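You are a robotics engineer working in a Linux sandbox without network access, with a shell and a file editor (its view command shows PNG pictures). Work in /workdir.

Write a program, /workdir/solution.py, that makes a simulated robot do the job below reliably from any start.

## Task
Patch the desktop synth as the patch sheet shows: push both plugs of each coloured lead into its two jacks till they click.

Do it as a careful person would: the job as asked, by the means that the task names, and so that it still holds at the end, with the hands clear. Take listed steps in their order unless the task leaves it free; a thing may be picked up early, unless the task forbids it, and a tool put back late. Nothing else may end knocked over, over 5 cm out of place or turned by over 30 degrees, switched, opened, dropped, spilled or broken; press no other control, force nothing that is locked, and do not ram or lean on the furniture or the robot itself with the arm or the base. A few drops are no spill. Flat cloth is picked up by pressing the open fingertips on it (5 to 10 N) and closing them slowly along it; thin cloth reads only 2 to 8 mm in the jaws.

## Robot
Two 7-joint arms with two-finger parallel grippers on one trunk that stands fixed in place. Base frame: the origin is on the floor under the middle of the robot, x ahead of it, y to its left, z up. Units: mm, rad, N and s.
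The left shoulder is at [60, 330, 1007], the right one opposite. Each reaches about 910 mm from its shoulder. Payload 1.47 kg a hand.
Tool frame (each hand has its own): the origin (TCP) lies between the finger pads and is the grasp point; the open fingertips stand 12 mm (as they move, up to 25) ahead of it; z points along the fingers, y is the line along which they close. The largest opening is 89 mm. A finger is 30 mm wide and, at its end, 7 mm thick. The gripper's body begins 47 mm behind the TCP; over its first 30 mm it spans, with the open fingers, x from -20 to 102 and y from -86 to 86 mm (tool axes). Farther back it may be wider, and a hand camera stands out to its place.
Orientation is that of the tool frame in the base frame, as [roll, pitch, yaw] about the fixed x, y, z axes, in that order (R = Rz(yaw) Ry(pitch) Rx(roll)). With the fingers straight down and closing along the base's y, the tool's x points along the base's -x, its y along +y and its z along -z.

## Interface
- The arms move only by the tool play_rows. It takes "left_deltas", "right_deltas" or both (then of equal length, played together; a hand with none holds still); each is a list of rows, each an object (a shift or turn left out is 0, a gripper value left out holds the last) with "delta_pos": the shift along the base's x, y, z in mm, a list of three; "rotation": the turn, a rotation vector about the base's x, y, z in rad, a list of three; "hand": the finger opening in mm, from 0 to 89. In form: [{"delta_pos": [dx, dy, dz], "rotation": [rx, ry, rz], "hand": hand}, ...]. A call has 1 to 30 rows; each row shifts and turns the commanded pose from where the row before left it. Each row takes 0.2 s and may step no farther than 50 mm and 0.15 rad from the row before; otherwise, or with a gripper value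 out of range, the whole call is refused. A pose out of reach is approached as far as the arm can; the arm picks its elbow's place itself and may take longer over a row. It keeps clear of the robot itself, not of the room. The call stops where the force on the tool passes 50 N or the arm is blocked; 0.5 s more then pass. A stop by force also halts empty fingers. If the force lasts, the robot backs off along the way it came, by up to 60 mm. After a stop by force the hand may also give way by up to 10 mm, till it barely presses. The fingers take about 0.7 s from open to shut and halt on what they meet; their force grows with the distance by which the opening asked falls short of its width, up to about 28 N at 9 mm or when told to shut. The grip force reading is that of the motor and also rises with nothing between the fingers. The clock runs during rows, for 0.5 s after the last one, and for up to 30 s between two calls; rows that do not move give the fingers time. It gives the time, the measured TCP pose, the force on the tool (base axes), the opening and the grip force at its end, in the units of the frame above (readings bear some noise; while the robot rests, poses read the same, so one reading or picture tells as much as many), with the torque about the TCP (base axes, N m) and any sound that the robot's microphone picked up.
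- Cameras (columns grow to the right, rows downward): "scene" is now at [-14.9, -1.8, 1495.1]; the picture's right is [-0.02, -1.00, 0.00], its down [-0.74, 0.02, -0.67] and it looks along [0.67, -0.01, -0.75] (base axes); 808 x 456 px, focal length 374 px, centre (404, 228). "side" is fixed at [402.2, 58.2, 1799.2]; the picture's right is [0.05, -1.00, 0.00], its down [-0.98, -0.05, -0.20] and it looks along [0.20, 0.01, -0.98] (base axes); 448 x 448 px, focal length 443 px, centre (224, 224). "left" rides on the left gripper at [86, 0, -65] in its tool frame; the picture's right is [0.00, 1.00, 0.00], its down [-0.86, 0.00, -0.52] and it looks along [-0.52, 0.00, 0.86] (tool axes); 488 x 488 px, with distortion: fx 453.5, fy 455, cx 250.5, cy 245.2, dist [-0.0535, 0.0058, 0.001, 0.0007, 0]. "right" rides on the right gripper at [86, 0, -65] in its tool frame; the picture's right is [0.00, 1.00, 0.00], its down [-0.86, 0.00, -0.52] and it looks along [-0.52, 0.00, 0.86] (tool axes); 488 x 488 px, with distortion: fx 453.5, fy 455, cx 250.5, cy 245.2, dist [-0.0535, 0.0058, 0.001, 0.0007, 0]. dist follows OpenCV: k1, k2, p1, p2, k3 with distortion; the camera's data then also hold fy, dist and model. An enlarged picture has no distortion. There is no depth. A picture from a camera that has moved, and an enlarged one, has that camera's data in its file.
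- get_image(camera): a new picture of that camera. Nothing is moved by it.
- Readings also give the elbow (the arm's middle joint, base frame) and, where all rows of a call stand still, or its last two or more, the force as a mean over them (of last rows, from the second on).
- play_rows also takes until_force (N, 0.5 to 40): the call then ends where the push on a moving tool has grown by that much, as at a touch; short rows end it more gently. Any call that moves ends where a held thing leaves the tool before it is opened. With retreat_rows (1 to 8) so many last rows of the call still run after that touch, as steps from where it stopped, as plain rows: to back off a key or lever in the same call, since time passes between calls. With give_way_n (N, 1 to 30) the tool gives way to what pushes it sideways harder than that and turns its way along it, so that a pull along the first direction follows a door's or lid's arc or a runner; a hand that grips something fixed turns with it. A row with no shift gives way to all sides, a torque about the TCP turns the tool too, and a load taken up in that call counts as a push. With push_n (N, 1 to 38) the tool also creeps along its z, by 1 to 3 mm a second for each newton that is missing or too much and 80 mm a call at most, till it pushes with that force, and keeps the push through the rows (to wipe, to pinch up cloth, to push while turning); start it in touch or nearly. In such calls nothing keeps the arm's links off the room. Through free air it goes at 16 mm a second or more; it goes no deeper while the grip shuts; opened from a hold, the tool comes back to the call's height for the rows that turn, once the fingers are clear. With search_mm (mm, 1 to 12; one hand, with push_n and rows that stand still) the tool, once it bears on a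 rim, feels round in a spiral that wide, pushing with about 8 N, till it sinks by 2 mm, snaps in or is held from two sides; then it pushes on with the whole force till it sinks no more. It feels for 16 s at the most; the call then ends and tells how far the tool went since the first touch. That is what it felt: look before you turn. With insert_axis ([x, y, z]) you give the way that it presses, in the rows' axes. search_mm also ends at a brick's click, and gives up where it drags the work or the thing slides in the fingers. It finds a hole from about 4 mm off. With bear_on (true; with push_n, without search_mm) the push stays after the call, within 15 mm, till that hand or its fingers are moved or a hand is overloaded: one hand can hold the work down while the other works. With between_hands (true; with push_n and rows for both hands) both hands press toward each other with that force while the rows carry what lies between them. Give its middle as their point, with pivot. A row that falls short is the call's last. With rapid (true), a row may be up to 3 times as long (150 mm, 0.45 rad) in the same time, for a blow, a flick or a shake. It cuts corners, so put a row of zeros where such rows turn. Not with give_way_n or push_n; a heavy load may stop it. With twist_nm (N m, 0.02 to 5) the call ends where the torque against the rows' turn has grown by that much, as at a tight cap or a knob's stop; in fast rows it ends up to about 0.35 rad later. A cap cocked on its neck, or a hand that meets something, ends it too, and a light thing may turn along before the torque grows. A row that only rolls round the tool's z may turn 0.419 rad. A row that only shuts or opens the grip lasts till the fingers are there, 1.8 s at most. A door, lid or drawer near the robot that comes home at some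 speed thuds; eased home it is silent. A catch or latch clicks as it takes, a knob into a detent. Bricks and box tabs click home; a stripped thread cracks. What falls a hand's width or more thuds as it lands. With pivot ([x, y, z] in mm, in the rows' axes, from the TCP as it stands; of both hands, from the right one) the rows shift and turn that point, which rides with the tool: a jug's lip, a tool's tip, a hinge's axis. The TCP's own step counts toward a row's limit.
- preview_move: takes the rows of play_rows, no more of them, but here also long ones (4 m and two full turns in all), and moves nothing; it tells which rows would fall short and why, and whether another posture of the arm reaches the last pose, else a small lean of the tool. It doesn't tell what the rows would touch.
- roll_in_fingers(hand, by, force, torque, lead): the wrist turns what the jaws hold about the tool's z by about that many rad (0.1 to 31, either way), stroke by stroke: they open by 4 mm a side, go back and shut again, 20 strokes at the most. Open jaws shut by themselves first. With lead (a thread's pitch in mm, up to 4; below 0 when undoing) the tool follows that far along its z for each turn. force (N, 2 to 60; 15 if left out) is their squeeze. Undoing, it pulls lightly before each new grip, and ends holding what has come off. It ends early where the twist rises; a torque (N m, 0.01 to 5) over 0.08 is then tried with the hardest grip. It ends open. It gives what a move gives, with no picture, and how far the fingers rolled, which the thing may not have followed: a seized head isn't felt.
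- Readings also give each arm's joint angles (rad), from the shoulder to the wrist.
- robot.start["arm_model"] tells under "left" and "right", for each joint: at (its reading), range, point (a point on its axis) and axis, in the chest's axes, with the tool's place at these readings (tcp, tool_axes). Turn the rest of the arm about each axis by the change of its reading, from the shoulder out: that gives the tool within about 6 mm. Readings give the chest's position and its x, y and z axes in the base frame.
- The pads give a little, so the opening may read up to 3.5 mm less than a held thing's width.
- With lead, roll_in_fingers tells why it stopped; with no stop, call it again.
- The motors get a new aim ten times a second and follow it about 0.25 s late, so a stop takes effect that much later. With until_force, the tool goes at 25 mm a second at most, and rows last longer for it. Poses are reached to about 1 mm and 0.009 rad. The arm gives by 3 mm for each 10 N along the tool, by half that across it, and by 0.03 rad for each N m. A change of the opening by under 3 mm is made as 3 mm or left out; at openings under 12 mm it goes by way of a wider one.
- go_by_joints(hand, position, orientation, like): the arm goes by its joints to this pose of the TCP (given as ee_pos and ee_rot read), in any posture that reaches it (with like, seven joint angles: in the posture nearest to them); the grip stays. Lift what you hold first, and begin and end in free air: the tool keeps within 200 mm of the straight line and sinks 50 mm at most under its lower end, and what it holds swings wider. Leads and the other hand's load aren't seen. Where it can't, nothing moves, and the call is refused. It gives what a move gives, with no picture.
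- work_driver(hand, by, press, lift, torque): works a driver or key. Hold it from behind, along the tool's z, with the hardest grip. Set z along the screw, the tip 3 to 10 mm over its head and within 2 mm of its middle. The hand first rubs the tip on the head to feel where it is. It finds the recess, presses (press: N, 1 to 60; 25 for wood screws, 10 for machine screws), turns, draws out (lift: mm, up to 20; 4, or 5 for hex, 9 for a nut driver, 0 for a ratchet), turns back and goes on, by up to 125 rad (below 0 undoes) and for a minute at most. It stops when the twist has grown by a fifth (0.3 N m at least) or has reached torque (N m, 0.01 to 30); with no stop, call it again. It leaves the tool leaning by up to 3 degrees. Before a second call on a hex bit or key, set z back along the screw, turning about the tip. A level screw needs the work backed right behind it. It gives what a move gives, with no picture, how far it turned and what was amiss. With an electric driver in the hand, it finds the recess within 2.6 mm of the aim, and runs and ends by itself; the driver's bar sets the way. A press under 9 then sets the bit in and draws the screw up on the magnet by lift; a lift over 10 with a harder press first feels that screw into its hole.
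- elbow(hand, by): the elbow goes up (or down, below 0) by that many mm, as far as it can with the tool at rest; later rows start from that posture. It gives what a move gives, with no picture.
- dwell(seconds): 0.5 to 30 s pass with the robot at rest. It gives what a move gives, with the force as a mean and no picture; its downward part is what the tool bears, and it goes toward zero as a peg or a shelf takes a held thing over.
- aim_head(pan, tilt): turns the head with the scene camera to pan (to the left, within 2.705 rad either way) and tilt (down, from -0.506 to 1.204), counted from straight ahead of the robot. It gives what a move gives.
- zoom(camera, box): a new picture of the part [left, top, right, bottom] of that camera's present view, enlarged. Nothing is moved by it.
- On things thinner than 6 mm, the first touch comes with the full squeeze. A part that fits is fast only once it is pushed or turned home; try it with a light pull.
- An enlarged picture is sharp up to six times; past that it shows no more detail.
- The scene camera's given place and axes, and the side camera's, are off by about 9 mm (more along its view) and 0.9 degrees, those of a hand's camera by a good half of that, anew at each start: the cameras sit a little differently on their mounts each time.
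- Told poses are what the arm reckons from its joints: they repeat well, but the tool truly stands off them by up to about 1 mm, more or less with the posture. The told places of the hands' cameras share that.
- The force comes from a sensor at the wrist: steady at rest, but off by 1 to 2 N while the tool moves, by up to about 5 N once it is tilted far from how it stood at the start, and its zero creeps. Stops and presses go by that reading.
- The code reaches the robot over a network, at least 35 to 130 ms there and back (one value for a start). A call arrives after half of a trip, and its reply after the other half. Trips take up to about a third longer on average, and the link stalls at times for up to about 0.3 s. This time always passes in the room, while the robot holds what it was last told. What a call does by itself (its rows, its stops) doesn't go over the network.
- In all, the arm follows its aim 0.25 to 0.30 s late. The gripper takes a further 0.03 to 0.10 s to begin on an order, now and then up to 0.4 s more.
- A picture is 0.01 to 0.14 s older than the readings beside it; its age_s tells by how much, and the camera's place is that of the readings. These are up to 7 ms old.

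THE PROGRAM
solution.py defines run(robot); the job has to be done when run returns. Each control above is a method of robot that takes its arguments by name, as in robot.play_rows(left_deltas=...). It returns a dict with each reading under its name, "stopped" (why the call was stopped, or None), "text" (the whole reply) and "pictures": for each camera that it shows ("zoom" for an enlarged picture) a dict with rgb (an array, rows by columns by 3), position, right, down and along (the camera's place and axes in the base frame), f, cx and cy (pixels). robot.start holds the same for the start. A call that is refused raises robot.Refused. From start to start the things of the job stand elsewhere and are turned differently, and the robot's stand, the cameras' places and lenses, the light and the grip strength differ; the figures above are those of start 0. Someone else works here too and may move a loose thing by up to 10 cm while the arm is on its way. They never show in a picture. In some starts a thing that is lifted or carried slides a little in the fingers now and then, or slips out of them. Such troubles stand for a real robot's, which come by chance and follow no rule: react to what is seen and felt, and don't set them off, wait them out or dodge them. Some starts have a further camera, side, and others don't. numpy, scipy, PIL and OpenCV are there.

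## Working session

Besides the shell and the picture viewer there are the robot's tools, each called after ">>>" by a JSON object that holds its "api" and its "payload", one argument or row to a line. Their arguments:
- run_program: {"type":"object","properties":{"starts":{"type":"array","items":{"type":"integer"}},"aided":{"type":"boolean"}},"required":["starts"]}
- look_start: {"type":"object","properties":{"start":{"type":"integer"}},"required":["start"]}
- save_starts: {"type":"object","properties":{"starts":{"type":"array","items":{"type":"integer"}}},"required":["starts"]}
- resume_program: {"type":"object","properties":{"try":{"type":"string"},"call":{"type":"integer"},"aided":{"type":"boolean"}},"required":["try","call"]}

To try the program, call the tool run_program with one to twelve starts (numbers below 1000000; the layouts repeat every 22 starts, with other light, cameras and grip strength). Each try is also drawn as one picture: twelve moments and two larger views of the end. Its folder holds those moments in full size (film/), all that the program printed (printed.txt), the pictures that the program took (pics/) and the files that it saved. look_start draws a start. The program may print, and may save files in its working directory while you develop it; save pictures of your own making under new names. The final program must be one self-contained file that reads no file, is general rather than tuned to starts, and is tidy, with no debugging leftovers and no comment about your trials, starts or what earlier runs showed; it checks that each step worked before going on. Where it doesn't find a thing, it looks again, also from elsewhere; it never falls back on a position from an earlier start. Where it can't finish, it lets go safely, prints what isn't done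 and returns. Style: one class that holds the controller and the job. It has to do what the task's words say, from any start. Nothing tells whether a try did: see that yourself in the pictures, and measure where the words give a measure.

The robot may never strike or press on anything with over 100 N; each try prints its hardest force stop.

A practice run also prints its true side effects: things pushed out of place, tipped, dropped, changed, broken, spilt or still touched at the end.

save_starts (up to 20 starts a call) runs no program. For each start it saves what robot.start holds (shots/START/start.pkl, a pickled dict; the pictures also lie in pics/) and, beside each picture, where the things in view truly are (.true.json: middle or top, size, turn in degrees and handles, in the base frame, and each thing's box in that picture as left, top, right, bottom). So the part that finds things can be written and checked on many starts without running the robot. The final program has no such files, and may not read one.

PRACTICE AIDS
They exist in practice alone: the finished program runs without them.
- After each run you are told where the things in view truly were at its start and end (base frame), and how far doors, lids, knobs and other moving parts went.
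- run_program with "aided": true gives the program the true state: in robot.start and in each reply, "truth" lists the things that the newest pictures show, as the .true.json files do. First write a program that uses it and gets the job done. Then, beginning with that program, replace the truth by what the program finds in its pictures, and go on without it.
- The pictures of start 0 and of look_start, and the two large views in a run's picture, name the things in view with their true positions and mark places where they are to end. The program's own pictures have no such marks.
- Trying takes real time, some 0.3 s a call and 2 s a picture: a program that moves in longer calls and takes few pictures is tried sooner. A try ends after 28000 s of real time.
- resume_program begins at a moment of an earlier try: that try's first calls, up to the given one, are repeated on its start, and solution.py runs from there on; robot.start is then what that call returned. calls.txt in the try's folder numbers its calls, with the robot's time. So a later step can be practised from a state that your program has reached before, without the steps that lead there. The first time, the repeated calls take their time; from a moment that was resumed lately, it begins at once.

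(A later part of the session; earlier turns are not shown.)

>>> {"api": "run_program", "payload": {
  "starts": [66,67,68,69,70,80,82,84,85,87,83,71]
}}

```text
start 66: the program ran to its end; ended at 1625 s after 1045 calls; force stops 0; side effects: none; picture: runs/029_start66/film.png
truly, at the start (base frame, mm): red patch lead middle [769.0, -237.0, 733.0]; red patch plug middle [682.0, -211.0, 737.0], turned -45.0 degrees; red patch plug middle [680.0, -255.0, 737.0], turned 68.0 degrees; orange patch lead middle [820.0, 361.0, 733.0]; orange patch plug middle [733.0, 390.0, 737.0], turned -66.0 degrees; orange patch plug middle [730.0, 346.0, 737.0], turned 21.0 degrees; yellow patch lead middle [567.0, -243.0, 733.0]; yellow patch plug middle [583.0, -153.0, 737.0], turned -12.0 degrees; yellow patch plug middle [539.0, -157.0, 737.0], turned -41.0 degrees; green patch lead middle [586.0, 274.0, 733.0]; green patch plug middle [537.0, 197.0, 737.0], turned -2.0 degrees; green patch plug middle [579.0, 184.0, 737.0], turned 146.0 degrees; blue patch lead middle [810.0, 272.0, 733.0]; blue patch plug middle [721.0, 286.0, 737.0], turned -68.0 degrees; blue patch plug middle [725.0, 242.0, 737.0], turned 78.0 degrees; purple patch lead middle [541.0, -117.0, 733.0]
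truly, at the end (base frame, mm): red patch lead middle [726.0, 112.0, 872.0]; red patch plug middle [735.0, 162.0, 793.0], turned 140.0 degrees; red patch plug middle [679.0, 82.0, 793.0], turned 177.0 degrees; orange patch lead middle [716.0, 146.0, 879.0]; orange patch plug middle [732.0, 120.0, 793.0], turned 22.0 degrees; orange patch plug middle [686.0, 166.0, 793.0], turned 174.0 degrees; yellow patch lead middle [735.0, 125.0, 845.0]; yellow patch plug middle [682.0, 124.0, 793.0], turned -170.0 degrees; yellow patch plug middle [729.0, 79.0, 793.0], turned -176.0 degrees; green patch lead middle [710.0, -47.0, 827.0]; green patch plug middle [723.0, -5.0, 793.0], turned 125.0 degrees; green patch plug middle [670.0, -43.0, 793.0], turned 156.0 degrees; blue patch lead middle [716.0, -19.0, 866.0]; blue patch plug middle [676.0, 40.0, 793.0], turned -163.0 degrees; blue patch plug middle [717.0, -89.0, 793.0], turned -169.0 degrees; purple patch lead middle [720.0, -103.0, 834.0]
All leads are patched.

start 67: the program ran to its end; ended at 1619 s after 1006 calls; force stops 0; side effects: none; picture: runs/029_start67/film.png
truly, at the start (base frame, mm): red patch lead middle [765.0, -235.0, 733.0]; red patch plug middle [676.0, -216.0, 737.0], turned -41.0 degrees; red patch plug middle [678.0, -260.0, 737.0], turned 73.0 degrees; orange patch lead middle [663.0, 352.0, 733.0]; orange patch plug middle [575.0, 374.0, 737.0], turned -62.0 degrees; orange patch plug middle [575.0, 331.0, 737.0], turned 26.0 degrees; yellow patch lead middle [553.0, -292.0, 733.0]; yellow patch plug middle [572.0, -203.0, 737.0], turned -149.0 degrees; yellow patch plug middle [528.0, -205.0, 737.0], turned -63.0 degrees; green patch lead middle [574.0,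 255.0, 733.0]; green patch plug middle [526.0, 179.0, 737.0], turned -3.0 degrees; green patch plug middle [567.0, 165.0, 737.0], turned 146.0 degrees; blue patch lead middle [751.0, 322.0, 733.0]; blue patch plug middle [665.0, 293.0, 737.0], turned -41.0 degrees; blue patch plug middle [688.0, 256.0, 737.0], turned 105.0 degrees; purple patch lead middle [577.0, -10.0, 733.0]
truly, at the end (base frame, mm): red patch lead middle [714.0, 108.0, 873.0]; red patch plug middle [721.0, 157.0, 793.0], turned 174.0 degrees; red patch plug middle [671.0, 73.0, 793.0], turned -165.0 degrees; orange patch lead middle [731.0, 154.0, 831.0]; orange patch plug middle [721.0, 115.0, 793.0], turned 82.0 degrees; orange patch plug middle [671.0, 157.0, 793.0], turned 171.0 degrees; yellow patch lead middle [727.0, 117.0, 836.0]; yellow patch plug middle [671.0, 115.0, 793.0], turned -161.0 degrees; yellow patch plug middle [721.0, 73.0, 793.0], turned -155.0 degrees; green patch lead middle [723.0, -51.0, 830.0]; green patch plug middle [721.0, -11.0, 794.0], turned 168.0 degrees; green patch plug middle [671.0, -53.0, 793.0], turned 164.0 degrees; blue patch lead middle [715.0, -26.0, 866.0]; blue patch plug middle [671.0, 31.0, 793.0], turned 179.0 degrees; blue patch plug middle [721.0, -95.0, 793.0], turned -160.0 degrees; purple patch lead middle [727.0, -107.0, 828.0]
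All leads are patched.

start 68: the program ran to its end; ended at 2368 s after 1857 calls; force stops 0; side effects: ws blue lead a on the floor; ws blue lead b on the floor; picture: runs/029_start68/film.png
truly, at the start (base frame, mm): red patch lead middle [767.0, -250.0, 733.0]; red patch plug middle [686.0, -209.0, 737.0], turned -55.0 degrees; red patch plug middle [677.0, -252.0, 737.0], turned 58.0 degrees; orange patch lead middle [674.0, 370.0, 733.0]; orange patch plug middle [586.0, 394.0, 737.0], turned -63.0 degrees; orange patch plug middle [585.0, 350.0, 737.0], turned 24.0 degrees; yellow patch lead middle [542.0, -207.0, 733.0]; yellow patch plug middle [577.0, -123.0, 737.0], turned -157.0 degrees; yellow patch plug middle [534.0, -117.0, 737.0], turned -124.0 degrees; green patch lead middle [558.0, 274.0, 733.0]; green patch plug middle [523.0, 190.0, 737.0], turned 8.0 degrees; green patch plug middle [567.0, 184.0, 737.0], turned 156.0 degrees; blue patch lead middle [710.0, 263.0, 733.0]; blue patch plug middle [626.0, 295.0, 737.0], turned -80.0 degrees; blue patch plug middle [621.0, 252.0, 737.0], turned 66.0 degrees; purple patch lead middle [551.0, -44.0, 733.0]
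truly, at the end (base frame, mm): red patch lead middle [767.0, -250.0, 733.0]; red patch plug middle [686.0, -209.0, 737.0], turned -55.0 degrees; red patch plug middle [677.0, -252.0, 737.0], turned 58.0 degrees; orange patch lead middle [654.0, 396.0, 731.0]; orange patch plug middle [628.0, 461.0, 682.0], turned 120.0 degrees; orange patch plug middle [599.0, 460.0, 726.0], turned 115.0 degrees; yellow patch lead middle [738.0, 381.0, 855.0]; yellow patch plug middle [711.0, 426.0, 791.0], turned 135.0 degrees; yellow patch plug middle [697.0, 362.0, 792.0], turned 142.0 degrees; green patch lead middle [588.0, 306.0, 827.0]; green patch plug middle [622.0, 323.0, 792.0], turned 101.0 degrees; green patch plug middle [562.0, 348.0, 791.0], turned 91.0 degrees; blue patch lead middle [576.0, 738.0, 4.0]; blue patch plug middle [490.0, 834.0, 7.0], turned 59.0 degrees; blue patch plug middle [543.0, 708.0, 7.0], turned -148.0 degrees; purple patch lead middle [538.0, 277.0, 859.0]
th was not found.
Setback with the red lead: the synth was not found.
Setback with the red lead: the synth was not found.
Setback with the orange lead: the synth was not found.
Setback with the orange lead: the synth was not found.
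Setback with the orange lead: the synth was not found.
Setback with the orange lead: the synth was not found.
Setback with the pink lead: the synth was not found.
Setback with the pink lead: the synth was not found.
Setback with the pink lead: the synth was not found.
Setback with the pink lead: the synth was not found.
Setback: the synth was not found.
Setback with the blue lead: the synth was not found.
Setback with the blue lead: the synth was not found.
Setback with the blue lead: the synth was not found.
Setback with the blue lead: the synth was not found.
Setback with the red lead: the synth was not found.
Setback with the red lead: the synth was not found.
Setback with the red lead: the synth was not found.
Setback with the red lead: the synth was not found.
Setback with the orange lead: the synth was not found.
Setback with the orange lead: the synth was not found.
Setback with the orange lead: the synth was not found.
Setback with the orange lead: the synth was not found.
Setback with the pink lead: the synth was not found.
Setback with the pink lead: the synth was not found.
Setback with the pink lead: the synth was not found.
Setback with the pink lead: the synth was not found.
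Setback: the synth was not found.
Setback with the blue lead: the synth was not found.
Setback with the blue lead: the synth was not found.
Setback with the blue lead: the synth was not found.
Setback with the blue lead: the synth was not found.
Setback with the red lead: the synth was not found.
Setback with the red lead: the synth was not found.
Setback with the red lead: the synth was not found.
Setback with the red lead: the synth was not found.
Setback with the orange lead: the synth was not found.
Setback with the orange lead: the synth was not found.
Setback with the orange lead: the synth was not found.
Setback with the orange lead: the synth was not found.
Setback with the pink lead: the synth was not found.
Setback with the pink lead: the synth was not found.
Setback with the pink lead: the synth was not found.
Setback with the pink lead: the synth was not found.
Setback: the synth was not found.
Not plugged in: red (front row), red (back row), orange (front row), orange (back row), blue (back row), pink (front row), pink (back row).

start 69: the program ran to its end; ended at 1673 s after 1096 calls; force stops 0; side effects: none; picture: runs/029_start69/film.png
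truly, at the start (base frame, mm): red patch lead middle [716.0, -234.0, 733.0]; red patch plug middle [628.0, -213.0, 737.0], turned -69.0 degrees; red patch plug middle [628.0, -256.0, 737.0], turned -63.0 degrees; orange patch lead middle [750.0, 321.0, 735.0]; orange patch plug middle [679.0, 377.0, 737.0], turned 64.0 degrees; orange patch plug middle [661.0, 337.0, 737.0], turned 83.0 degrees; yellow patch lead middle [577.0, -244.0, 733.0]; yellow patch plug middle [593.0, -153.0, 737.0], turned -162.0 degrees; yellow patch plug middle [550.0, -161.0, 737.0], turned -113.0 degrees; green patch lead middle [517.0, 302.0, 733.0]; green patch plug middle [536.0, 213.0, 737.0], turned 42.0 degrees; green patch plug middle [575.0, 233.0, 737.0], turned -169.0 degrees; blue patch lead middle [738.0, 272.0, 736.0]; blue patch plug middle [650.0, 293.0, 737.0], turned 90.0 degrees; blue patch plug middle [650.0, 249.0, 737.0], turned 91.0 degrees; purple patch lead middle [539.0, -11.0, 733.0]
truly, at the end (base frame, mm): red patch lead middle [719.0, 110.0, 833.0]; red patch plug middle [714.0, 163.0, 793.0], turned 144.0 degrees; red patch plug middle [667.0, 77.0, 793.0], turned -165.0 degrees; orange patch lead middle [706.0, 142.0, 826.0]; orange patch plug middle [664.0, 161.0, 793.0], turned 19.0 degrees; orange patch plug middle [715.0, 121.0, 793.0], turned 23.0 degrees; yellow patch lead middle [713.0, 130.0, 846.0]; yellow patch plug middle [665.0, 119.0, 793.0], turned -165.0 degrees; yellow patch plug middle [717.0, 79.0, 793.0], turned -158.0 degrees; green patch lead middle [722.0, -51.0, 839.0]; green patch plug middle [720.0, -5.0, 793.0], turned 161.0 degrees; green patch plug middle [671.0, -49.0, 793.0], turned 166.0 degrees; blue patch lead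 middle [715.0, -20.0, 865.0]; blue patch plug middle [668.0, 35.0, 793.0], turned 171.0 degrees; blue patch plug middle [722.0, -89.0, 793.0], turned -169.0 degrees; purple patch lead middle [733.0, -97.0, 826.0]
All leads are patched.

start 70: the program ran to its end; ended at 1661 s after 1077 calls; force stops 0; side effects: none; picture: runs/029_start70/film.png
truly, at the start (base frame, mm): red patch lead middle [730.0, -240.0, 733.0]; red patch plug middle [646.0, -204.0, 737.0], turned -52.0 degrees; red patch plug middle [639.0, -248.0, 737.0], turned 61.0 degrees; orange patch lead middle [699.0, 384.0, 733.0]; orange patch plug middle [608.0, 381.0, 737.0], turned -45.0 degrees; orange patch plug middle [620.0, 339.0, 737.0], turned 41.0 degrees; yellow patch lead middle [498.0, -245.0, 733.0]; yellow patch plug middle [565.0, -184.0, 737.0], turned 149.0 degrees; yellow patch plug middle [529.0, -159.0, 737.0], turned 148.0 degrees; green patch lead middle [573.0, 247.0, 733.0]; green patch plug middle [530.0, 167.0, 737.0], turned 2.0 degrees; green patch plug middle [573.0, 156.0, 737.0], turned 150.0 degrees; blue patch lead middle [795.0, 313.0, 733.0]; blue patch plug middle [707.0, 296.0, 737.0], turned -48.0 degrees; blue patch plug middle [725.0, 256.0, 737.0], turned 98.0 degrees; purple patch lead middle [525.0, -76.0, 733.0]
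truly, at the end (base frame, mm): red patch lead middle [721.0, 121.0, 870.0]; red patch plug middle [726.0, 170.0, 793.0], turned 161.0 degrees; red patch plug middle [674.0, 88.0, 793.0], turned -166.0 degrees; orange patch lead middle [732.0, 167.0, 825.0]; orange patch plug middle [725.0, 129.0, 793.0], turned 80.0 degrees; orange patch plug middle [676.0, 172.0, 793.0], turned -172.0 degrees; yellow patch lead middle [730.0, 130.0, 833.0]; yellow patch plug middle [675.0, 130.0, 793.0], turned -159.0 degrees; yellow patch plug middle [724.0, 87.0, 793.0], turned -154.0 degrees; green patch lead middle [725.0, -32.0, 861.0]; green patch plug middle [721.0, 3.0, 793.0], turned 117.0 degrees; green patch plug middle [670.0, -38.0, 793.0], turned 152.0 degrees; blue patch lead middle [709.0, -16.0, 869.0]; blue patch plug middle [672.0, 46.0, 793.0], turned -164.0 degrees; blue patch plug middle [719.0, -81.0, 793.0], turned -167.0 degrees; purple patch lead middle [724.0, -100.0, 832.0]
All leads are patched.

start 80: the program ran to its end; ended at 1745 s after 1146 calls; force stops 0; side effects: none; picture: runs/029_start80/film.png
truly, at the start (base frame, mm): red patch lead middle [738.0, -230.0, 733.0]; red patch plug middle [650.0, -208.0, 737.0], turned -51.0 degrees; red patch plug middle [650.0, -252.0, 737.0], turned 73.0 degrees; orange patch lead middle [799.0, 336.0, 733.0]; orange patch plug middle [733.0, 395.0, 737.0], turned 31.0 degrees; orange patch plug middle [704.0, 351.0, 737.0], turned 53.0 degrees; yellow patch lead middle [511.0, -205.0, 733.0]; yellow patch plug middle [569.0, -134.0, 737.0], turned -177.0 degrees; yellow patch plug middle [529.0, -116.0, 737.0], turned -90.0 degrees; green patch lead middle [537.0,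 267.0, 733.0]; green patch plug middle [520.0, 178.0, 737.0], turned 19.0 degrees; green patch plug middle [564.0, 181.0, 737.0], turned 168.0 degrees; blue patch lead middle [815.0, 296.0, 739.0]; blue patch plug middle [734.0, 264.0, 737.0], turned -68.0 degrees; blue patch plug middle [758.0, 236.0, 738.0], turned -57.0 degrees; purple patch lead middle [574.0, -44.0, 733.0]
truly, at the end (base frame, mm): red patch lead middle [705.0, 108.0, 872.0]; red patch plug middle [711.0, 157.0, 793.0], turned 157.0 degrees; red patch plug middle [660.0, 74.0, 793.0], turned -167.0 degrees; orange patch lead middle [677.0, 151.0, 868.0]; orange patch plug middle [710.0, 115.0, 793.0], turned 19.0 degrees; orange patch plug middle [661.0, 158.0, 793.0], turned 167.0 degrees; yellow patch lead middle [710.0, 121.0, 848.0]; yellow patch plug middle [660.0, 116.0, 793.0], turned -160.0 degrees; yellow patch plug middle [709.0, 73.0, 793.0], turned -156.0 degrees; green patch lead middle [712.0, -56.0, 846.0]; green patch plug middle [708.0, -11.0, 793.0], turned 163.0 degrees; green patch plug middle [657.0, -52.0, 793.0], turned 163.0 degrees; blue patch lead middle [695.0, -29.0, 859.0]; blue patch plug middle [659.0, 32.0, 793.0], turned 7.0 degrees; blue patch plug middle [706.0, -95.0, 793.0], turned -39.0 degrees; purple patch lead middle [714.0, -112.0, 836.0]
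Setback with the orange lead: the hand is caught in a cord.
All leads are patched.

start 82: the program ran to its end; ended at 1638 s after 1022 calls; force stops 0; side effects: none; picture: runs/029_start82/film.png
truly, at the start (base frame, mm): red patch lead middle [747.0, -284.0, 733.0]; red patch plug middle [659.0, -262.0, 737.0], turned -43.0 degrees; red patch plug middle [659.0, -305.0, 737.0], turned 70.0 degrees; orange patch lead middle [743.0, 348.0, 733.0]; orange patch plug middle [654.0, 328.0, 737.0], turned -17.0 degrees; orange patch plug middle [674.0, 289.0, 737.0], turned 55.0 degrees; yellow patch lead middle [536.0, -315.0, 733.0]; yellow patch plug middle [580.0, -235.0, 737.0], turned -166.0 degrees; yellow patch plug middle [537.0, -224.0, 737.0], turned -79.0 degrees; green patch lead middle [539.0, 251.0, 733.0]; green patch plug middle [528.0, 161.0, 737.0], turned 23.0 degrees; green patch plug middle [571.0, 166.0, 737.0], turned 171.0 degrees; blue patch lead middle [749.0, 220.0, 733.0]; blue patch plug middle [660.0, 235.0, 737.0], turned -69.0 degrees; blue patch plug middle [663.0, 191.0, 737.0], turned 77.0 degrees; purple patch lead middle [526.0, -16.0, 733.0]
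truly, at the end (base frame, mm): red patch lead middle [700.0, 61.0, 869.0]; red patch plug middle [702.0, 114.0, 793.0], turned 131.0 degrees; red patch plug middle [652.0, 30.0, 793.0], turned 174.0 degrees; orange patch lead middle [693.0, 104.0, 874.0]; orange patch plug middle [702.0, 72.0, 793.0], turned 22.0 degrees; orange patch plug middle [652.0, 114.0, 793.0], turned -179.0 degrees; yellow patch lead middle [704.0, 78.0, 848.0]; yellow patch plug middle [652.0, 72.0, 793.0], turned -164.0 degrees; yellow patch plug middle [702.0, 30.0, 793.0], turned -159.0 degrees; green patch lead middle [705.0, -98.0, 854.0]; green patch plug middle [702.0, -54.0, 793.0], turned 163.0 degrees; green patch plug middle [652.0, -96.0, 793.0], turned 159.0 degrees; blue patch lead middle [698.0, -68.0, 864.0]; blue patch plug middle [652.0, -12.0, 793.0], turned 177.0 degrees; blue patch plug middle [702.0, -138.0, 793.0], turned -139.0 degrees; purple patch lead middle [708.0, -149.0, 826.0]
All leads are patched.

start 84: the program ran to its end; ended at 2433 s after 1565 calls; force stops 0; side effects: none; picture: runs/029_start84/film.png
truly, at the start (base frame, mm): red patch lead middle [836.0, -207.0, 733.0]; red patch plug middle [748.0, -225.0, 737.0], turned 95.0 degrees; red patch plug middle [767.0, -265.0, 737.0], turned 50.0 degrees; orange patch lead middle [827.0, 391.0, 733.0]; orange patch plug middle [742.0, 361.0, 737.0], turned -17.0 degrees; orange patch plug middle [766.0, 324.0, 737.0], turned 76.0 degrees; yellow patch lead middle [576.0, -201.0, 733.0]; yellow patch plug middle [593.0, -112.0, 737.0], turned -139.0 degrees; yellow patch plug middle [549.0, -115.0, 737.0], turned -28.0 degrees; green patch lead middle [539.0, 251.0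, 733.0]; green patch plug middle [523.0, 162.0, 737.0], turned 20.0 degrees; green patch plug middle [567.0, 165.0, 737.0], turned 168.0 degrees; blue patch lead middle [708.0, 292.0, 733.0]; blue patch plug middle [618.0, 300.0, 737.0], turned -59.0 degrees; blue patch plug middle [625.0, 256.0, 737.0], turned 77.0 degrees; purple patch lead middle [566.0, -77.0, 733.0]
truly, at the end (base frame, mm): red patch lead middle [709.0, 126.0, 874.0]; red patch plug middle [673.0, 86.0, 793.0], turned -174.0 degrees; red patch plug middle [719.0, 172.0, 793.0], turned -64.0 degrees; orange patch lead middle [703.0, 153.0, 878.0]; orange patch plug middle [721.0, 130.0, 793.0], turned 16.0 degrees; orange patch plug middle [669.0, 170.0, 793.0], turned -166.0 degrees; yellow patch lead middle [724.0, 136.0, 842.0]; yellow patch plug middle [671.0, 128.0, 793.0], turned -167.0 degrees; yellow patch plug middle [723.0, 89.0, 793.0], turned -157.0 degrees; green patch lead middle [725.0, -33.0, 821.0]; green patch plug middle [726.0, 5.0, 793.0], turned 129.0 degrees; green patch plug middle [678.0, -39.0, 793.0], turned 157.0 degrees; blue patch lead middle [719.0, -11.0, 868.0]; blue patch plug middle [674.0, 44.0, 793.0], turned 169.0 degrees; blue patch plug middle [730.0, -79.0, 793.0], turned -160.0 degrees; purple patch lead middle [726.0, -105.0, 847.0]
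Setback with the pink lead: the plug did not click.
Setback with the pink lead: the plug is not seen in its jack.
Setback with the pink lead: there is no place to put the plug down.
The pink plug is not put down: there is no place to put the plug down.
The pink plug is not put down: there is no place to put the plug down.
Setback with the pink lead: there is no place to put the plug down.
The pink plug is not put down: there is no place to put the plug down.
The pink plug is not put down: there is no place to put the plug down.
Setback with the pink lead: there is no place to put the plug down.
The pink plug is not put down: there is no place to put the plug down.
The pink plug is not put down: there is no place to put the plug down.
Setback with the pink lead: there is no place to put the plug down.
The pink plug is not put down: there is no place to put the plug down.
The pink plug is not put down: there is no place to put the plug down.
Setback with the pink lead: there is no place to put the plug down.
The pink plug is not put down: there is no place to put the plug down.
The pink plug is not put down: there is no place to put the plug down.
Setback with the pink lead: there is no place to put the plug down.
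The pink plug is not put down: there is no place to put the plug down.
The pink plug is not put down: there is no place to put the plug down.
Setback with the pink lead: there is no place to put the plug down.
The pink plug is not put down: there is no place to put the plug down.
The pink plug is not put down: there is no place to put the plug down.
Setback with the pink lead: there is no place to put the plug down.
The pink plug is not put down: there is no place to put the plug down.
The pink plug is not put down: there is no place to put the plug down.
Setback with the pink lead: there is no place to put the plug down.
The pink plug is not put down: there is no place to put the plug down.
The pink plug is not put down: there is no place to put the plug down.
All leads are patched.

start 85: the program ran to its end; ended at 1533 s after 996 calls; force stops 0; side effects: none; picture: runs/029_start85/film.png
truly, at the start (base frame, mm): red patch lead middle [744.0, -359.0, 733.0]; red patch plug middle [668.0, -309.0, 737.0], turned -63.0 degrees; red patch plug middle [653.0, -350.0, 737.0], turned 51.0 degrees; orange patch lead middle [846.0, 225.0, 733.0]; orange patch plug middle [764.0, 263.0, 737.0], turned -59.0 degrees; orange patch plug middle [756.0, 219.0, 737.0], turned 43.0 degrees; yellow patch lead middle [567.0, -393.0, 733.0]; yellow patch plug middle [588.0, -304.0, 737.0], turned -150.0 degrees; yellow patch plug middle [544.0, -305.0, 737.0], turned -64.0 degrees; green patch lead middle [588.0, 167.0, 733.0]; green patch plug middle [537.0, 92.0, 737.0], turned 2.0 degrees; green patch plug middle [578.0, 77.0, 737.0], turned 116.0 degrees; blue patch lead middle [712.0, 212.0, 733.0]; blue patch plug middle [623.0, 235.0, 737.0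], turned -71.0 degrees; blue patch plug middle [633.0, 192.0, 737.0], turned 85.0 degrees; purple patch lead middle [598.0, -127.0, 733.0]
truly, at the end (base frame, mm): red patch lead middle [732.0, 26.0, 871.0]; red patch plug middle [736.0, 75.0, 793.0], turned 179.0 degrees; red patch plug middle [687.0, -10.0, 793.0], turned -171.0 degrees; orange patch lead middle [723.0, 61.0, 877.0]; orange patch plug middle [736.0, 33.0, 793.0], turned 11.0 degrees; orange patch plug middle [686.0, 74.0, 793.0], turned 171.0 degrees; yellow patch lead middle [734.0, 37.0, 834.0]; yellow patch plug middle [686.0, 32.0, 793.0], turned -161.0 degrees; yellow patch plug middle [737.0, -9.0, 793.0], turned -138.0 degrees; green patch lead middle [746.0, -132.0, 855.0]; green patch plug middle [738.0, -93.0, 793.0], turned 162.0 degrees; green patch plug middle [689.0, -136.0, 793.0], turned 167.0 degrees; blue patch lead middle [734.0, -114.0, 864.0]; blue patch plug middle [688.0, -52.0, 794.0], turned 171.0 degrees; blue patch plug middle [740.0, -177.0, 793.0], turned -174.0 degrees; purple patch lead middle [745.0, -194.0, 826.0]
All leads are patched.

start 87: the program ran to its end; ended at 1816 s after 1146 calls; force stops 0; side effects: none; picture: runs/029_start87/film.png
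truly, at the start (base frame, mm): red patch lead middle [814.0, -301.0, 734.0]; red patch plug middle [724.0, -310.0, 737.0], turned -42.0 degrees; red patch plug middle [739.0, -351.0, 737.0], turned 118.0 degrees; orange patch lead middle [694.0, 283.0, 733.0]; orange patch plug middle [603.0, 278.0, 737.0], turned -45.0 degrees; orange patch plug middle [616.0, 236.0, 737.0], turned 42.0 degrees; yellow patch lead middle [605.0, -294.0, 733.0]; yellow patch plug middle [578.0, -207.0, 737.0], turned -104.0 degrees; yellow patch plug middle [540.0, -230.0, 737.0], turned -73.0 degrees; green patch lead middle [604.0, 168.0, 733.0]; green patch plug middle [541.0, 104.0, 737.0], turned -15.0 degrees; green patch plug middle [578.0, 81.0, 737.0], turned 134.0 degrees; blue patch lead middle [832.0, 156.0, 733.0]; blue patch plug middle [753.0, 201.0, 737.0], turned -89.0 degrees; blue patch plug middle [741.0, 158.0, 737.0], turned 57.0 degrees; purple patch lead middle [578.0, -142.0, 733.0]
truly, at the end (base frame, mm): red patch lead middle [696.0, 34.0, 876.0]; red patch plug middle [667.0, -10.0, 793.0], turned -174.0 degrees; red patch plug middle [719.0, 73.0, 793.0], turned -13.0 degrees; orange patch lead middle [722.0, 77.0, 836.0]; orange patch plug middle [718.0, 31.0, 793.0], turned 57.0 degrees; orange patch plug middle [669.0, 74.0, 793.0], turned 171.0 degrees; yellow patch lead middle [713.0, 34.0, 835.0]; yellow patch plug middle [668.0, 32.0, 793.0], turned -168.0 degrees; yellow patch plug middle [717.0, -11.0, 793.0], turned -152.0 degrees; green patch lead middle [707.0, -137.0, 824.0]; green patch plug middle [714.0, -95.0, 793.0], turned 173.0 degrees; green patch plug middle [663.0, -136.0, 793.0], turned 163.0 degrees; blue patch lead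 middle [706.0, -111.0, 867.0]; blue patch plug middle [666.0, -52.0, 793.0], turned 165.0 degrees; blue patch plug middle [712.0, -179.0, 793.0], turned -162.0 degrees; purple patch lead middle [713.0, -196.0, 824.0]
Setback with the pink lead: the plug did not click.
All leads are patched.

start 83: the program ran to its end; ended at 3290 s after 2224 calls; force stops 0; side effects: none; picture: runs/029_start83/film.png
truly, at the start (base frame, mm): red patch lead middle [735.0, -327.0, 733.0]; red patch plug middle [647.0, -305.0, 737.0], turned -43.0 degrees; red patch plug middle [647.0, -349.0, 737.0], turned 71.0 degrees; orange patch lead middle [707.0, 267.0, 733.0]; orange patch plug middle [620.0, 293.0, 737.0], turned -64.0 degrees; orange patch plug middle [618.0, 249.0, 737.0], turned 24.0 degrees; yellow patch lead middle [534.0, -318.0, 733.0]; yellow patch plug middle [554.0, -229.0, 737.0], turned -151.0 degrees; yellow patch plug middle [510.0, -230.0, 737.0], turned -64.0 degrees; green patch lead middle [550.0, 213.0, 733.0]; green patch plug middle [515.0, 130.0, 737.0], turned 7.0 degrees; green patch plug middle [558.0, 123.0, 737.0], turned 156.0 degrees; blue patch lead middle [758.0, 130.0, 733.0]; blue patch plug middle [686.0, 185.0, 737.0], turned -95.0 degrees; blue patch plug middle [668.0, 144.0, 737.0], turned 33.0 degrees; purple patch lead middle [542.0, -104.0, 733.0]
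truly, at the end (base frame, mm): red patch lead middle [663.0, 13.0, 870.0]; red patch plug middle [661.0, 65.0, 793.0], turned 171.0 degrees; red patch plug middle [620.0, -23.0, 793.0], turned 171.0 degrees; orange patch lead middle [653.0, 55.0, 874.0]; orange patch plug middle [665.0, 24.0, 793.0], turned 25.0 degrees; orange patch plug middle [611.0, 60.0, 793.0], turned 173.0 degrees; yellow patch lead middle [676.0, 13.0, 837.0]; yellow patch plug middle [615.0, 18.0, 793.0], turned -160.0 degrees; yellow patch plug middle [670.0, -18.0, 793.0], turned -130.0 degrees; green patch lead middle [688.0, -143.0, 847.0]; green patch plug middle [679.0, -102.0, 793.0], turned 167.0 degrees; green patch plug middle [634.0, -149.0, 793.0], turned 161.0 degrees; blue patch lead middle [543.0, -64.0, 786.0]; blue patch plug middle [625.0, -65.0, 793.0], turned -99.0 degrees; blue patch plug middle [473.0, -50.0, 709.0], turned -42.0 degrees; purple patch lead middle [687.0, -203.0, 823.0]
Setback with the pink lead: the plug did not click.
Setback with the pink lead: the plug did not click.
Setback with the pink lead: the plug did not click.
Setback with the blue lead: the fingers did not close on the plug alone.
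Setback with the blue lead: the fingers did not close on the plug alone.
Setback with the blue lead: the fingers did not close on the plug alone.
Setback with the blue lead: the plug did not click.
Setback with the blue lead: the plug is not seen in its jack.
Setback with the blue lead: the fingers met something on their way.
Setback with the blue lead: the fingers did not close on the plug alone.
Setback with the blue lead: the fingers met something on their way.
Not plugged in: blue (back row).

start 71: the program ran to its end; ended at 1601 s after 1049 calls; force stops 0; side effects: none; picture: runs/029_start71/film.png
truly, at the start (base frame, mm): red patch lead middle [769.0, -238.0, 733.0]; red patch plug middle [683.0, -208.0, 737.0], turned -48.0 degrees; red patch plug middle [679.0, -251.0, 737.0], turned 65.0 degrees; orange patch lead middle [646.0, 381.0, 733.0]; orange patch plug middle [557.0, 395.0, 737.0], turned -57.0 degrees; orange patch plug middle [560.0, 352.0, 737.0], turned 30.0 degrees; yellow patch lead middle [537.0, -229.0, 733.0]; yellow patch plug middle [556.0, -140.0, 737.0], turned -150.0 degrees; yellow patch plug middle [512.0, -141.0, 737.0], turned -63.0 degrees; green patch lead middle [524.0, 247.0, 733.0]; green patch plug middle [524.0, 156.0, 737.0], turned 30.0 degrees; green patch plug middle [567.0, 167.0, 737.0], turned 179.0 degrees; blue patch lead middle [712.0, 273.0, 733.0]; blue patch plug middle [629.0, 311.0, 737.0], turned -83.0 degrees; blue patch plug middle [622.0, 267.0, 737.0], turned 63.0 degrees; purple patch lead middle [573.0, -39.0, 733.0]
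truly, at the end (base frame, mm): red patch lead middle [700.0, 116.0, 866.0]; red patch plug middle [696.0, 167.0, 793.0], turned 146.0 degrees; red patch plug middle [651.0, 80.0, 793.0], turned -174.0 degrees; orange patch lead middle [680.0, 144.0, 879.0]; orange patch plug middle [699.0, 125.0, 793.0], turned -14.0 degrees; orange patch plug middle [646.0, 164.0, 793.0], turned -175.0 degrees; yellow patch lead middle [702.0, 131.0, 848.0]; yellow patch plug middle [649.0, 122.0, 793.0], turned -158.0 degrees; yellow patch plug middle [701.0, 84.0, 793.0], turned -152.0 degrees; green patch lead middle [712.0, -40.0, 854.0]; green patch plug middle [706.0, 0.0, 793.0], turned 171.0 degrees; green patch plug middle [659.0, -45.0, 793.0], turned 159.0 degrees; blue patch lead middle [698.0, -17.0, 868.0]; blue patch plug middle [654.0, 39.0, 793.0], turned -180.0 degrees; blue patch plug middle [712.0, -84.0, 793.0], turned -161.0 degrees; purple patch lead middle [718.0, -100.0, 836.0]
All leads are patched.
```

```bash
cd /workdir && cp -r src src_029 && cat s.sh && grep -n "====\|SETBACK" runs/029_start68/log.txt | head -50
```

```text
#!/bin/bash
# condensed log of a try
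grep -v '   \.' $1/log.txt | grep -v " jacks \| survey \| press \| carry room\| close \| touch \|heard: snap\| patch " | sed 's/array//g; s/  */ /g' | cut -c1-${2:-170}
59:   88.0 #68 ====  yellow 1
133:  186.4 #127 ====  yellow 10
207:  295.3 #187 ====  green 5
274:  390.7 #241 ====  green 12
387:  521.5 #328 ====  purple 7
469:  627.0 #392 ====  purple 13
545:  726.8 #453 ====  blue 3
630:  835.1 #520 ====  blue 14
701:  941.3 #584 SETBACK blue 14 the plug did not click
702:  941.3 #586 ====  blue 14
711:  966.8 #606 SETBACK blue 14 the synth was not found
712:  966.8 #608 ====  blue 14
718:  987.4 #625 SETBACK blue 14 the synth was not found
719:  987.4 #627 ====  blue 14
725: 1008.9 #644 SETBACK blue 14 the synth was not found
726: 1008.9 #646 ====  red 2
732: 1030.2 #663 SETBACK red 2 the synth was not found
733: 1030.2 #665 ====  red 2
739: 1051.2 #682 SETBACK red 2 the synth was not found
740: 1051.2 #684 ====  red 2
746: 1073.2 #701 SETBACK red 2 the synth was not found
747: 1073.2 #703 ====  red 2
753: 1095.1 #720 SETBACK red 2 the synth was not found
754: 1095.1 #722 ====  orange 0
761: 1118.7 #740 SETBACK orange 0 the synth was not found
762: 1118.7 #742 ====  orange 0
768: 1140.6 #759 SETBACK orange 0 the synth was not found
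769: 1140.6 #761 ====  orange 0
775: 1162.1 #778 SETBACK orange 0 the synth was not found
776: 1162.1 #780 ====  orange 0
782: 1184.5 #797 SETBACK orange 0 the synth was not found
783: 1184.5 #799 ====  pink 6
789: 1206.3 #816 SETBACK pink 6 the synth was not found
790: 1206.3 #818 ====  pink 6
796: 1227.4 #835 SETBACK pink 6 the synth was not found
797: 1227.4 #837 ====  pink 6
803: 1247.6 #854 SETBACK pink 6 the synth was not found
804: 1247.6 #856 ====  pink 6
810: 1268.8 #873 SETBACK pink 6 the synth was not found
811: 1268.8 #875 ====  inspection 0
817: 1290.4 #892 ====  blue 14
823: 1311.2 #909 SETBACK blue 14 the synth was not found
824: 1311.2 #911 ====  blue 14
830: 1331.6 #928 SETBACK blue 14 the synth was not found
831: 1331.6 #930 ====  blue 14
837: 1352.1 #947 SETBACK blue 14 the synth was not found
838: 1352.1 #949 ====  blue 14
844: 1373.4 #966 SETBACK blue 14 the synth was not found
845: 1373.4 #968 ====  red 2
851: 1395.3 #985 SETBACK red 2 the synth was not found
```

View /workdir/runs/029_start68/film.png

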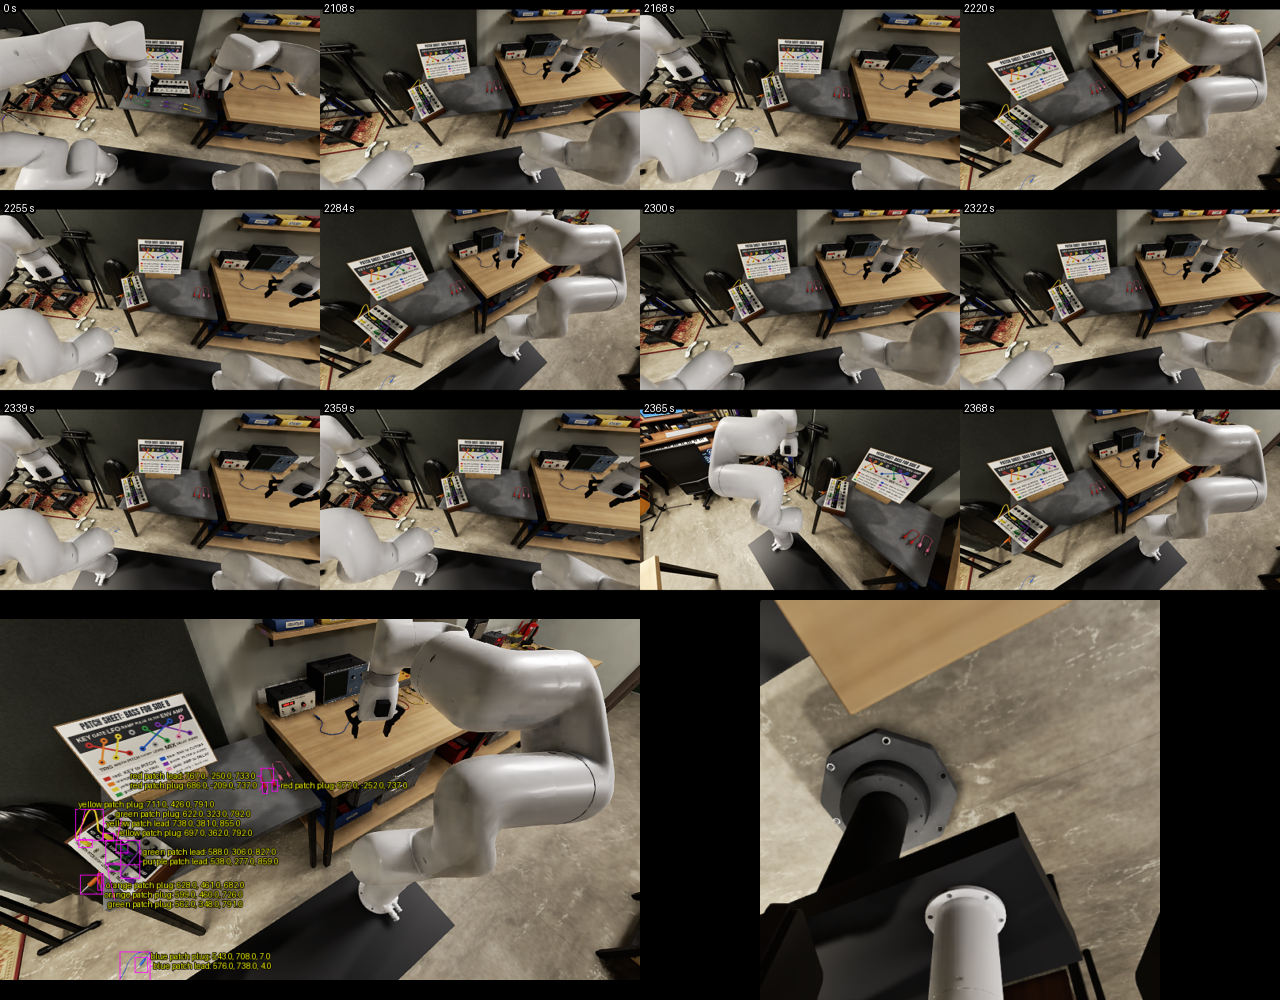

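```bash
cd /workdir && sed -n 630,712p runs/029_start68/log.txt | sed 's/array//g; s/  */ /g' | cut -c1-260
```

```text
 835.1 #520 ==== blue 14
 837.2 #521 . l 0 joints off [0.11 0.69 0.84] F [0.1, 0.6, -1.1] q [ 0.43 -0.09 0.01 2.33 -0.02 0.02 0.02] []
 839.1 #522 . l 3 {} off [-0.09 -0. -0.16] F [0.3, 0.8, -0.9] q [ 0.43 -0.09 0.01 2.33 -0.02 0.01 0.02] []
 840.2 #524 sight 0.85 0.85
 840.2 #524 follow [0, 2, 4, 6, 9, 11, 15] [-0.13 -0.1 0. -0.04]
 843.4 #525 . l 0 joints off [ 0.1 -0.18 0.1 ] F [0.4, 0.8, -0.6] q [ 1.07 0.19 -0.56 2.26 -1.81 0.14 1.77] []
 849.0 #528 . l 0 joints off [0.31 0.06 0.19] F [0.2, 0.9, -0.5] q [ 0.08 0.19 0.42 2.26 1.25 0.17 -1.19] []
 850.2 #530 found blue [(0.95, ([ 34. , -65.9, -36.4]), ([-0.72, 0.08, -0.69]))]
 853.5 #531 . l 0 joints off [-0.26 0.05 -0.37] F [0.4, 0.8, -0.7] q [-0.44 0.41 0.63 2.66 -0.53 -0.84 0.08] []
 855.0 #532 . l 4 {} off [-0.04 -0.31 -0.66] F [0.2, 0.9, -0.5] q [-0.36 0.58 0.57 2.63 -0.46 -0.93 -0.06] []
 856.1 #534 found blue [(0.95, ([ 34. , -65.9, -36.7]), ([-0.73, 0.08, -0.68]))]
 856.1 #534 found blue [(0.96, ([ 28.6, -68.5, -29.1]), ([-0.89, 0.39, -0.22]))]
 856.1 #534 confirmed blue 0.95 [ 33.99 -65.95 -36.7 ] [-0.72 0.08 -0.69] 1
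 856.1 #534 plan left direct 1.53 [ 33.99 -65.95 -36.7 ] [-0.69 0.08 0.72] [-8.91 -0. 32.54] 57.0 24.0 False
 856.1 #534 detour 27.9 2
 859.3 #535 . l 0 joints off [-0.12 -0.21 0.1 ] F [0.4, 0.6, -1.0] q [ 0.14 0.21 0.27 2.51 -0.24 -0.09 0.21] []
 861.1 #536 . l 0 joints off [-0.3 -0.56 0.63] F [0.9, 0.6, -0.8] q [ 0.62 0.54 -0.02 1.67 -0.11 0.77 0.58] []
 862.4 #537 . l 3 {} off [ 0.15 -0.18 -0.57] F [0.5, 0.8, -0.6] q [ 0.62 0.6 -0.02 1.69 -0.12 0.68 0.58] []
 863.8 #539 close 0.95 [-0.09 -0. 0.03] [-0. 0. 0.]
 865.3 #540 . l 3 {} off [-0.16 -0.27 -0.14] F [0.5, 0.7, -0.4] q [ 0.6 0.7 -0.02 1.6 -0.12 0.68 0.57] []
 867.2 #541 . l 6 {'until_force': 3} off [ 0.43 -0.14 -0.29] F [0.4, 0.8, -0.6] q [ 0.6 0.75 -0.02 1.55 -0.12 0.68 0.56] []
 867.2 #541 touch -0.51 [ 0.4 0.8 -0.6]
 868.3 #542 grip 14.0 [-9.17 -0. 32.36] -57.22 15.5
 868.3 #542 carry room 16.68 18
 883.9 #543 . l 22 {'until_force': 9} off [ 0.03 -0.86 0.56] F [0.2, 1.0, -0.9] q [ 1.09 0.99 -0.84 1.49 -0.95 -0.16 1.67] []
 885.1 #545 hover [14, 15] [ 0.01 -0.07 0. ]
 886.4 #546 . l 2 {} off [-0.22 -1.01 -0.23] F [-0.1, 1.4, -1.0] q [ 1.09 1.04 -0.82 1.45 -0.93 -0.15 1.67] []
 888.6 #547 . l 9 {'until_force': 3.5} off [-0.23 -0.72 7.1 ] F [0.2, 0.7, 0.1] q [ 1.1 1.07 -0.85 1.45 -0.91 -0.17 1.69] stopped in row 8 (left hand): the force on the tool changed by as much as was asked; the c []
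 888.6 #547 gauge -0.83
 889.5 #548 . l 1 {} off [ 0.37 0.93 -0.56] F [0.1, 1.2, -0.9] q [ 1.08 1.03 -0.82 1.46 -0.92 -0.15 1.66] []
 890.6 #549 . l 2 {} off [-0.04 0.19 -0.16] F [0.0, 0.6, -0.9] q [ 1.1 1.03 -0.86 1.49 -0.92 -0.18 1.67] []
 892.1 #550 . l 4 {'until_force': 3.5} off [-0.22 0.21 -0.33] F [0.4, 0.8, -0.7] q [ 1.11 1.06 -0.88 1.49 -0.91 -0.2 1.68] []
 894.7 #551 . l 10 {'until_force': 4} off [ 0.28 -0.01 -0.09] F [0.3, 0.6, -0.7] q [ 1.11 1.06 -0.88 1.49 -0.89 -0.2 1.67] []
 897.8 #552 . l 12 {'until_force': 4} off [ 1.08 0.89 -0.2 ] F [0.5, 0.8, -1.0] q [ 1.11 1.06 -0.88 1.49 -0.88 -0.2 1.66] []
 901.1 #553 . l 13 {'until_force': 4} off [ 0.78 0.89 -0.3 ] F [0.4, 0.8, -0.7] q [ 1.11 1.06 -0.88 1.5 -0.86 -0.19 1.64] []
 902.8 #554 . l 5 {'until_force': 4} off [ 1.08 -0.41 0.2 ] F [0.2, 0.8, -0.6] q [ 1.11 1.06 -0.87 1.49 -0.86 -0.19 1.64] []
 904.6 #555 . l 12 {'until_force': 4} off [-8.92 14.49 2.7 ] F [1.9, -0.9, 0.1] q [ 1.18 1.07 -0.96 1.58 -0.84 -0.26 1.66] stopped in row 6 (left hand): the force on the tool changed by as much as was asked; the c []
 904.6 #555 sweep stopped 120 [-15.4 -7.69 34.81] [ 1.9 -0.9 0.1]
 905.8 #556 . l 3 {} off [-0.09 1.01 -0.7 ] F [0.3, 0.9, -0.7] q [ 1.12 1.07 -0.89 1.51 -0.84 -0.22 1.64] []
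 908.9 #557 . l 12 {'until_force': 4} off [-0.42 -0.11 -0.38] F [0.2, 0.9, -0.7] q [ 1.12 1.07 -0.89 1.51 -0.82 -0.21 1.62] []
 911.1 #560 . l 1 {} off [ 0.08 0.49 -0.38] F [0.5, 0.9, -0.7] q [ 1.12 1.06 -0.89 1.51 -0.83 -0.21 1.61] []
 913.2 #561 . l 7 {'until_force': 3.5} off [0.29 0.52 5.01] F [0.8, 0.7, 1.7] q [ 1.13 1.09 -0.9 1.5 -0.81 -0.22 1.62] stopped in row 7 (left hand): the force on the tool changed by as much as was asked; the c []
 913.2 #561 peck 0.0 0.0 24.03 [ 0.6 -0.3 2.4] 0.0
 914.1 #562 . l 1 {} off [-0.38 -0.2 1.9 ] F [0.9, 0.4, 3.5] q [ 1.13 1.09 -0.9 1.5 -0.81 -0.22 1.62] []
 914.1 #562 press 22.93 [ 0.7 -0.6 4.2] 13.7 7
 915.0 #563 . l 1 {} off [-0.39 -0.12 2.73] F [0.5, 0.7, 4.9] q [ 1.13 1.1 -0.9 1.5 -0.8 -0.22 1.62] []
 915.0 #563 press 21.81 [ 0.3 -0.3 5.6] 13.7 7
 915.8 #564 . l 1 {} off [-0.38 0.07 3.53] F [-0.2, 1.2, 6.1] q [ 1.13 1.1 -0.9 1.5 -0.8 -0.22 1.62] []
 915.8 #564 press 21.16 [-0.4 0.2 6.8] 13.7 7
 916.7 #565 . l 1 {} off [-0.26 0.02 4.83] F [-0.7, 1.8, 7.3] q [ 1.13 1.1 -0.9 1.5 -0.8 -0.22 1.62] []
 916.7 #565 press 21.0 [-0.9 0.8 8. ] 13.7 7
 917.6 #566 . l 1 {} off [-0.2 0.1 0.7] F [0.1, 0.8, 2.6] q [ 1.13 1.1 -0.9 1.5 -0.8 -0.22 1.61] []
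 918.5 #567 . l 1 {} off [-0.47 -0.13 2.9 ] F [-0.2, 1.0, 5.4] q [ 1.14 1.11 -0.92 1.5 -0.79 -0.23 1.62] []
 918.5 #567 press 21.01 [-0.4 0. 6.1] 13.7 7
 919.4 #568 . l 1 {} off [-0.15 0.17 4.9 ] F [-0.5, 1.1, 7.6] q [ 1.14 1.11 -0.92 1.5 -0.79 -0.23 1.62] []
 919.4 #568 press 19.99 [-0.7 0.1 8.3] 14.0 7
 920.2 #569 . l 1 {} off [0.16 0.15 7.5 ] F [-1.9, 2.0, 10.0] q [ 1.14 1.12 -0.92 1.5 -0.78 -0.24 1.62] []
 920.2 #569 press 19.63 [-2.1 1. 10.7] 14.0 7
 921.1 #570 . l 1 {} off [ 0.8 -0.65 9.3 ] F [-2.0, 2.1, 12.8] q [ 1.15 1.13 -0.93 1.5 -0.77 -0.23 1.62] []
 921.1 #570 press 18.5 [-2.2 1.1 13.5] 14.0 7
 922.0 #571 . l 1 {} off [ 1.46 -0.98 11.8 ] F [-1.9, 1.6, 15.5] q [ 1.15 1.13 -0.94 1.5 -0.76 -0.24 1.63] []
 922.0 #571 press 18.07 [-2.1 0.6 16.2] 14.0 7
 923.1 #572 . l 2 {} off [-0.1 -0.2 0.1] F [1.0, 0.0, 2.6] q [ 1.15 1.12 -0.93 1.5 -0.77 -0.23 1.62] []
 923.1 #572 standing grasp 57.22 29.5
 926.2 #574 . l 5 {} off [ 0.05 -1.16 -0.58] F [0.3, 0.6, -0.6] q [ 1.04 1.01 -0.78 1.46 -0.83 -0.14 1.52] []
 927.3 #575 top grip 14.0
 929.2 #577 . l 1 {} off [-0.28 -0.92 -0.35] F [0.5, 0.8, -0.6] q [ 1.04 0.99 -0.76 1.46 -0.83 -0.13 1.51] []
 930.3 #578 top grip 14.0
 932.2 #580 . l 1 {} off [-0.09 0.29 -0.87] F [0.4, 0.8, -0.6] q [ 1.03 0.98 -0.75 1.47 -0.84 -0.13 1.5 ] []
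 933.3 #581 top grip 13.3
 941.3 #584 . l 26 {'until_force': 4} off [0.22 0.48 0.46] F [0.3, 0.7, -1.0] q [ 1.45 0.68 -1.07 1.91 -0.9 -0.15 1.51] []
 941.3 #584 SETBACK blue 14 the plug did not click
 941.3 #586 ==== blue 14
 945.0 #587 NOTE l 0 joints off [-0.31 -0.14 0.58] F [0.5, 0.6, -0.8] q [-0.69 -0.3 -0.02 1.74 -0.01 1.7 0.01] ['heard: pop, thud, thud']
 946.5 #588 . l 4 {} off [ 0.18 -0.38 -0.33] F [0.4, 0.8, -0.4] q [-0.68 -0.36 -0.03 2.03 -0.01 1.47 0.01] []
 949.2 #589 . r 0 joints off [ 0.33 0.15 -0.27] F [-2.2, 1.5, 0.1] q [ 0.41 -0.03 0.08 2.26 0.03 0.02 -0.02] []
 950.8 #590 . r 3 {} off [ 0.23 0.16 -0.48] F [-2.1, 1.9, 0.0] q [ 0.41 -0.03 0.08 2.26 0.03 0.02 -0.02] []
 952.0 #592 sight 0.12 0.36
 953.7 #593 . r 0 joints off [ 0.43 0.04 -0.18] F [-1.6, 1.1, 0.3] q [ 0.41 0.17 0.08 1.81 -0.03 0.48 0.02] []
 954.8 #595 sight 0.12 0.27
 957.1 #596 . r 0 joints off [-0.73 -0.86 -0.49] F [-1.3, 0.2, 0.8] q [-0.46 -0.36 -0.02 2.04 -0. 1.47 -0. ] []
 966.8 #606 SETBACK blue 14 the synth was not found
 966.8 #608 ==== blue 14
```

```bash
cd /workdir && ls runs/029_start68/pics | grep -v json | awk -F_ '$1>=555 && $1<=600' | head -30; sed -n 575,600p runs/029_start68/calls.txt | cut -c1-220
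```

```text
577_left.png
580_left.png
583_left.png
587_left.png
592_left.png
599_left.png
575 928.4 s play_rows
576 929.2 s play_rows
577 930.3 s play_rows
578 931.4 s play_rows
579 932.2 s play_rows
580 933.3 s play_rows
581 934.4 s play_rows
582 935.5 s play_rows
583 941.3 s play_rows
584 941.5 s get_image
585 941.6 s zoom
586 945.0 s go_by_joints
587 946.5 s play_rows
588 949.2 s go_by_joints
589 950.8 s play_rows
590 952.0 s dwell
591 952.2 s get_image
592 953.7 s go_by_joints
593 954.8 s dwell
594 955.0 s get_image
595 957.1 s go_by_joints
596 958.3 s aim_head
597 958.4 s get_image
598 960.0 s aim_head
599 960.2 s get_image
600 962.0 s aim_head
```

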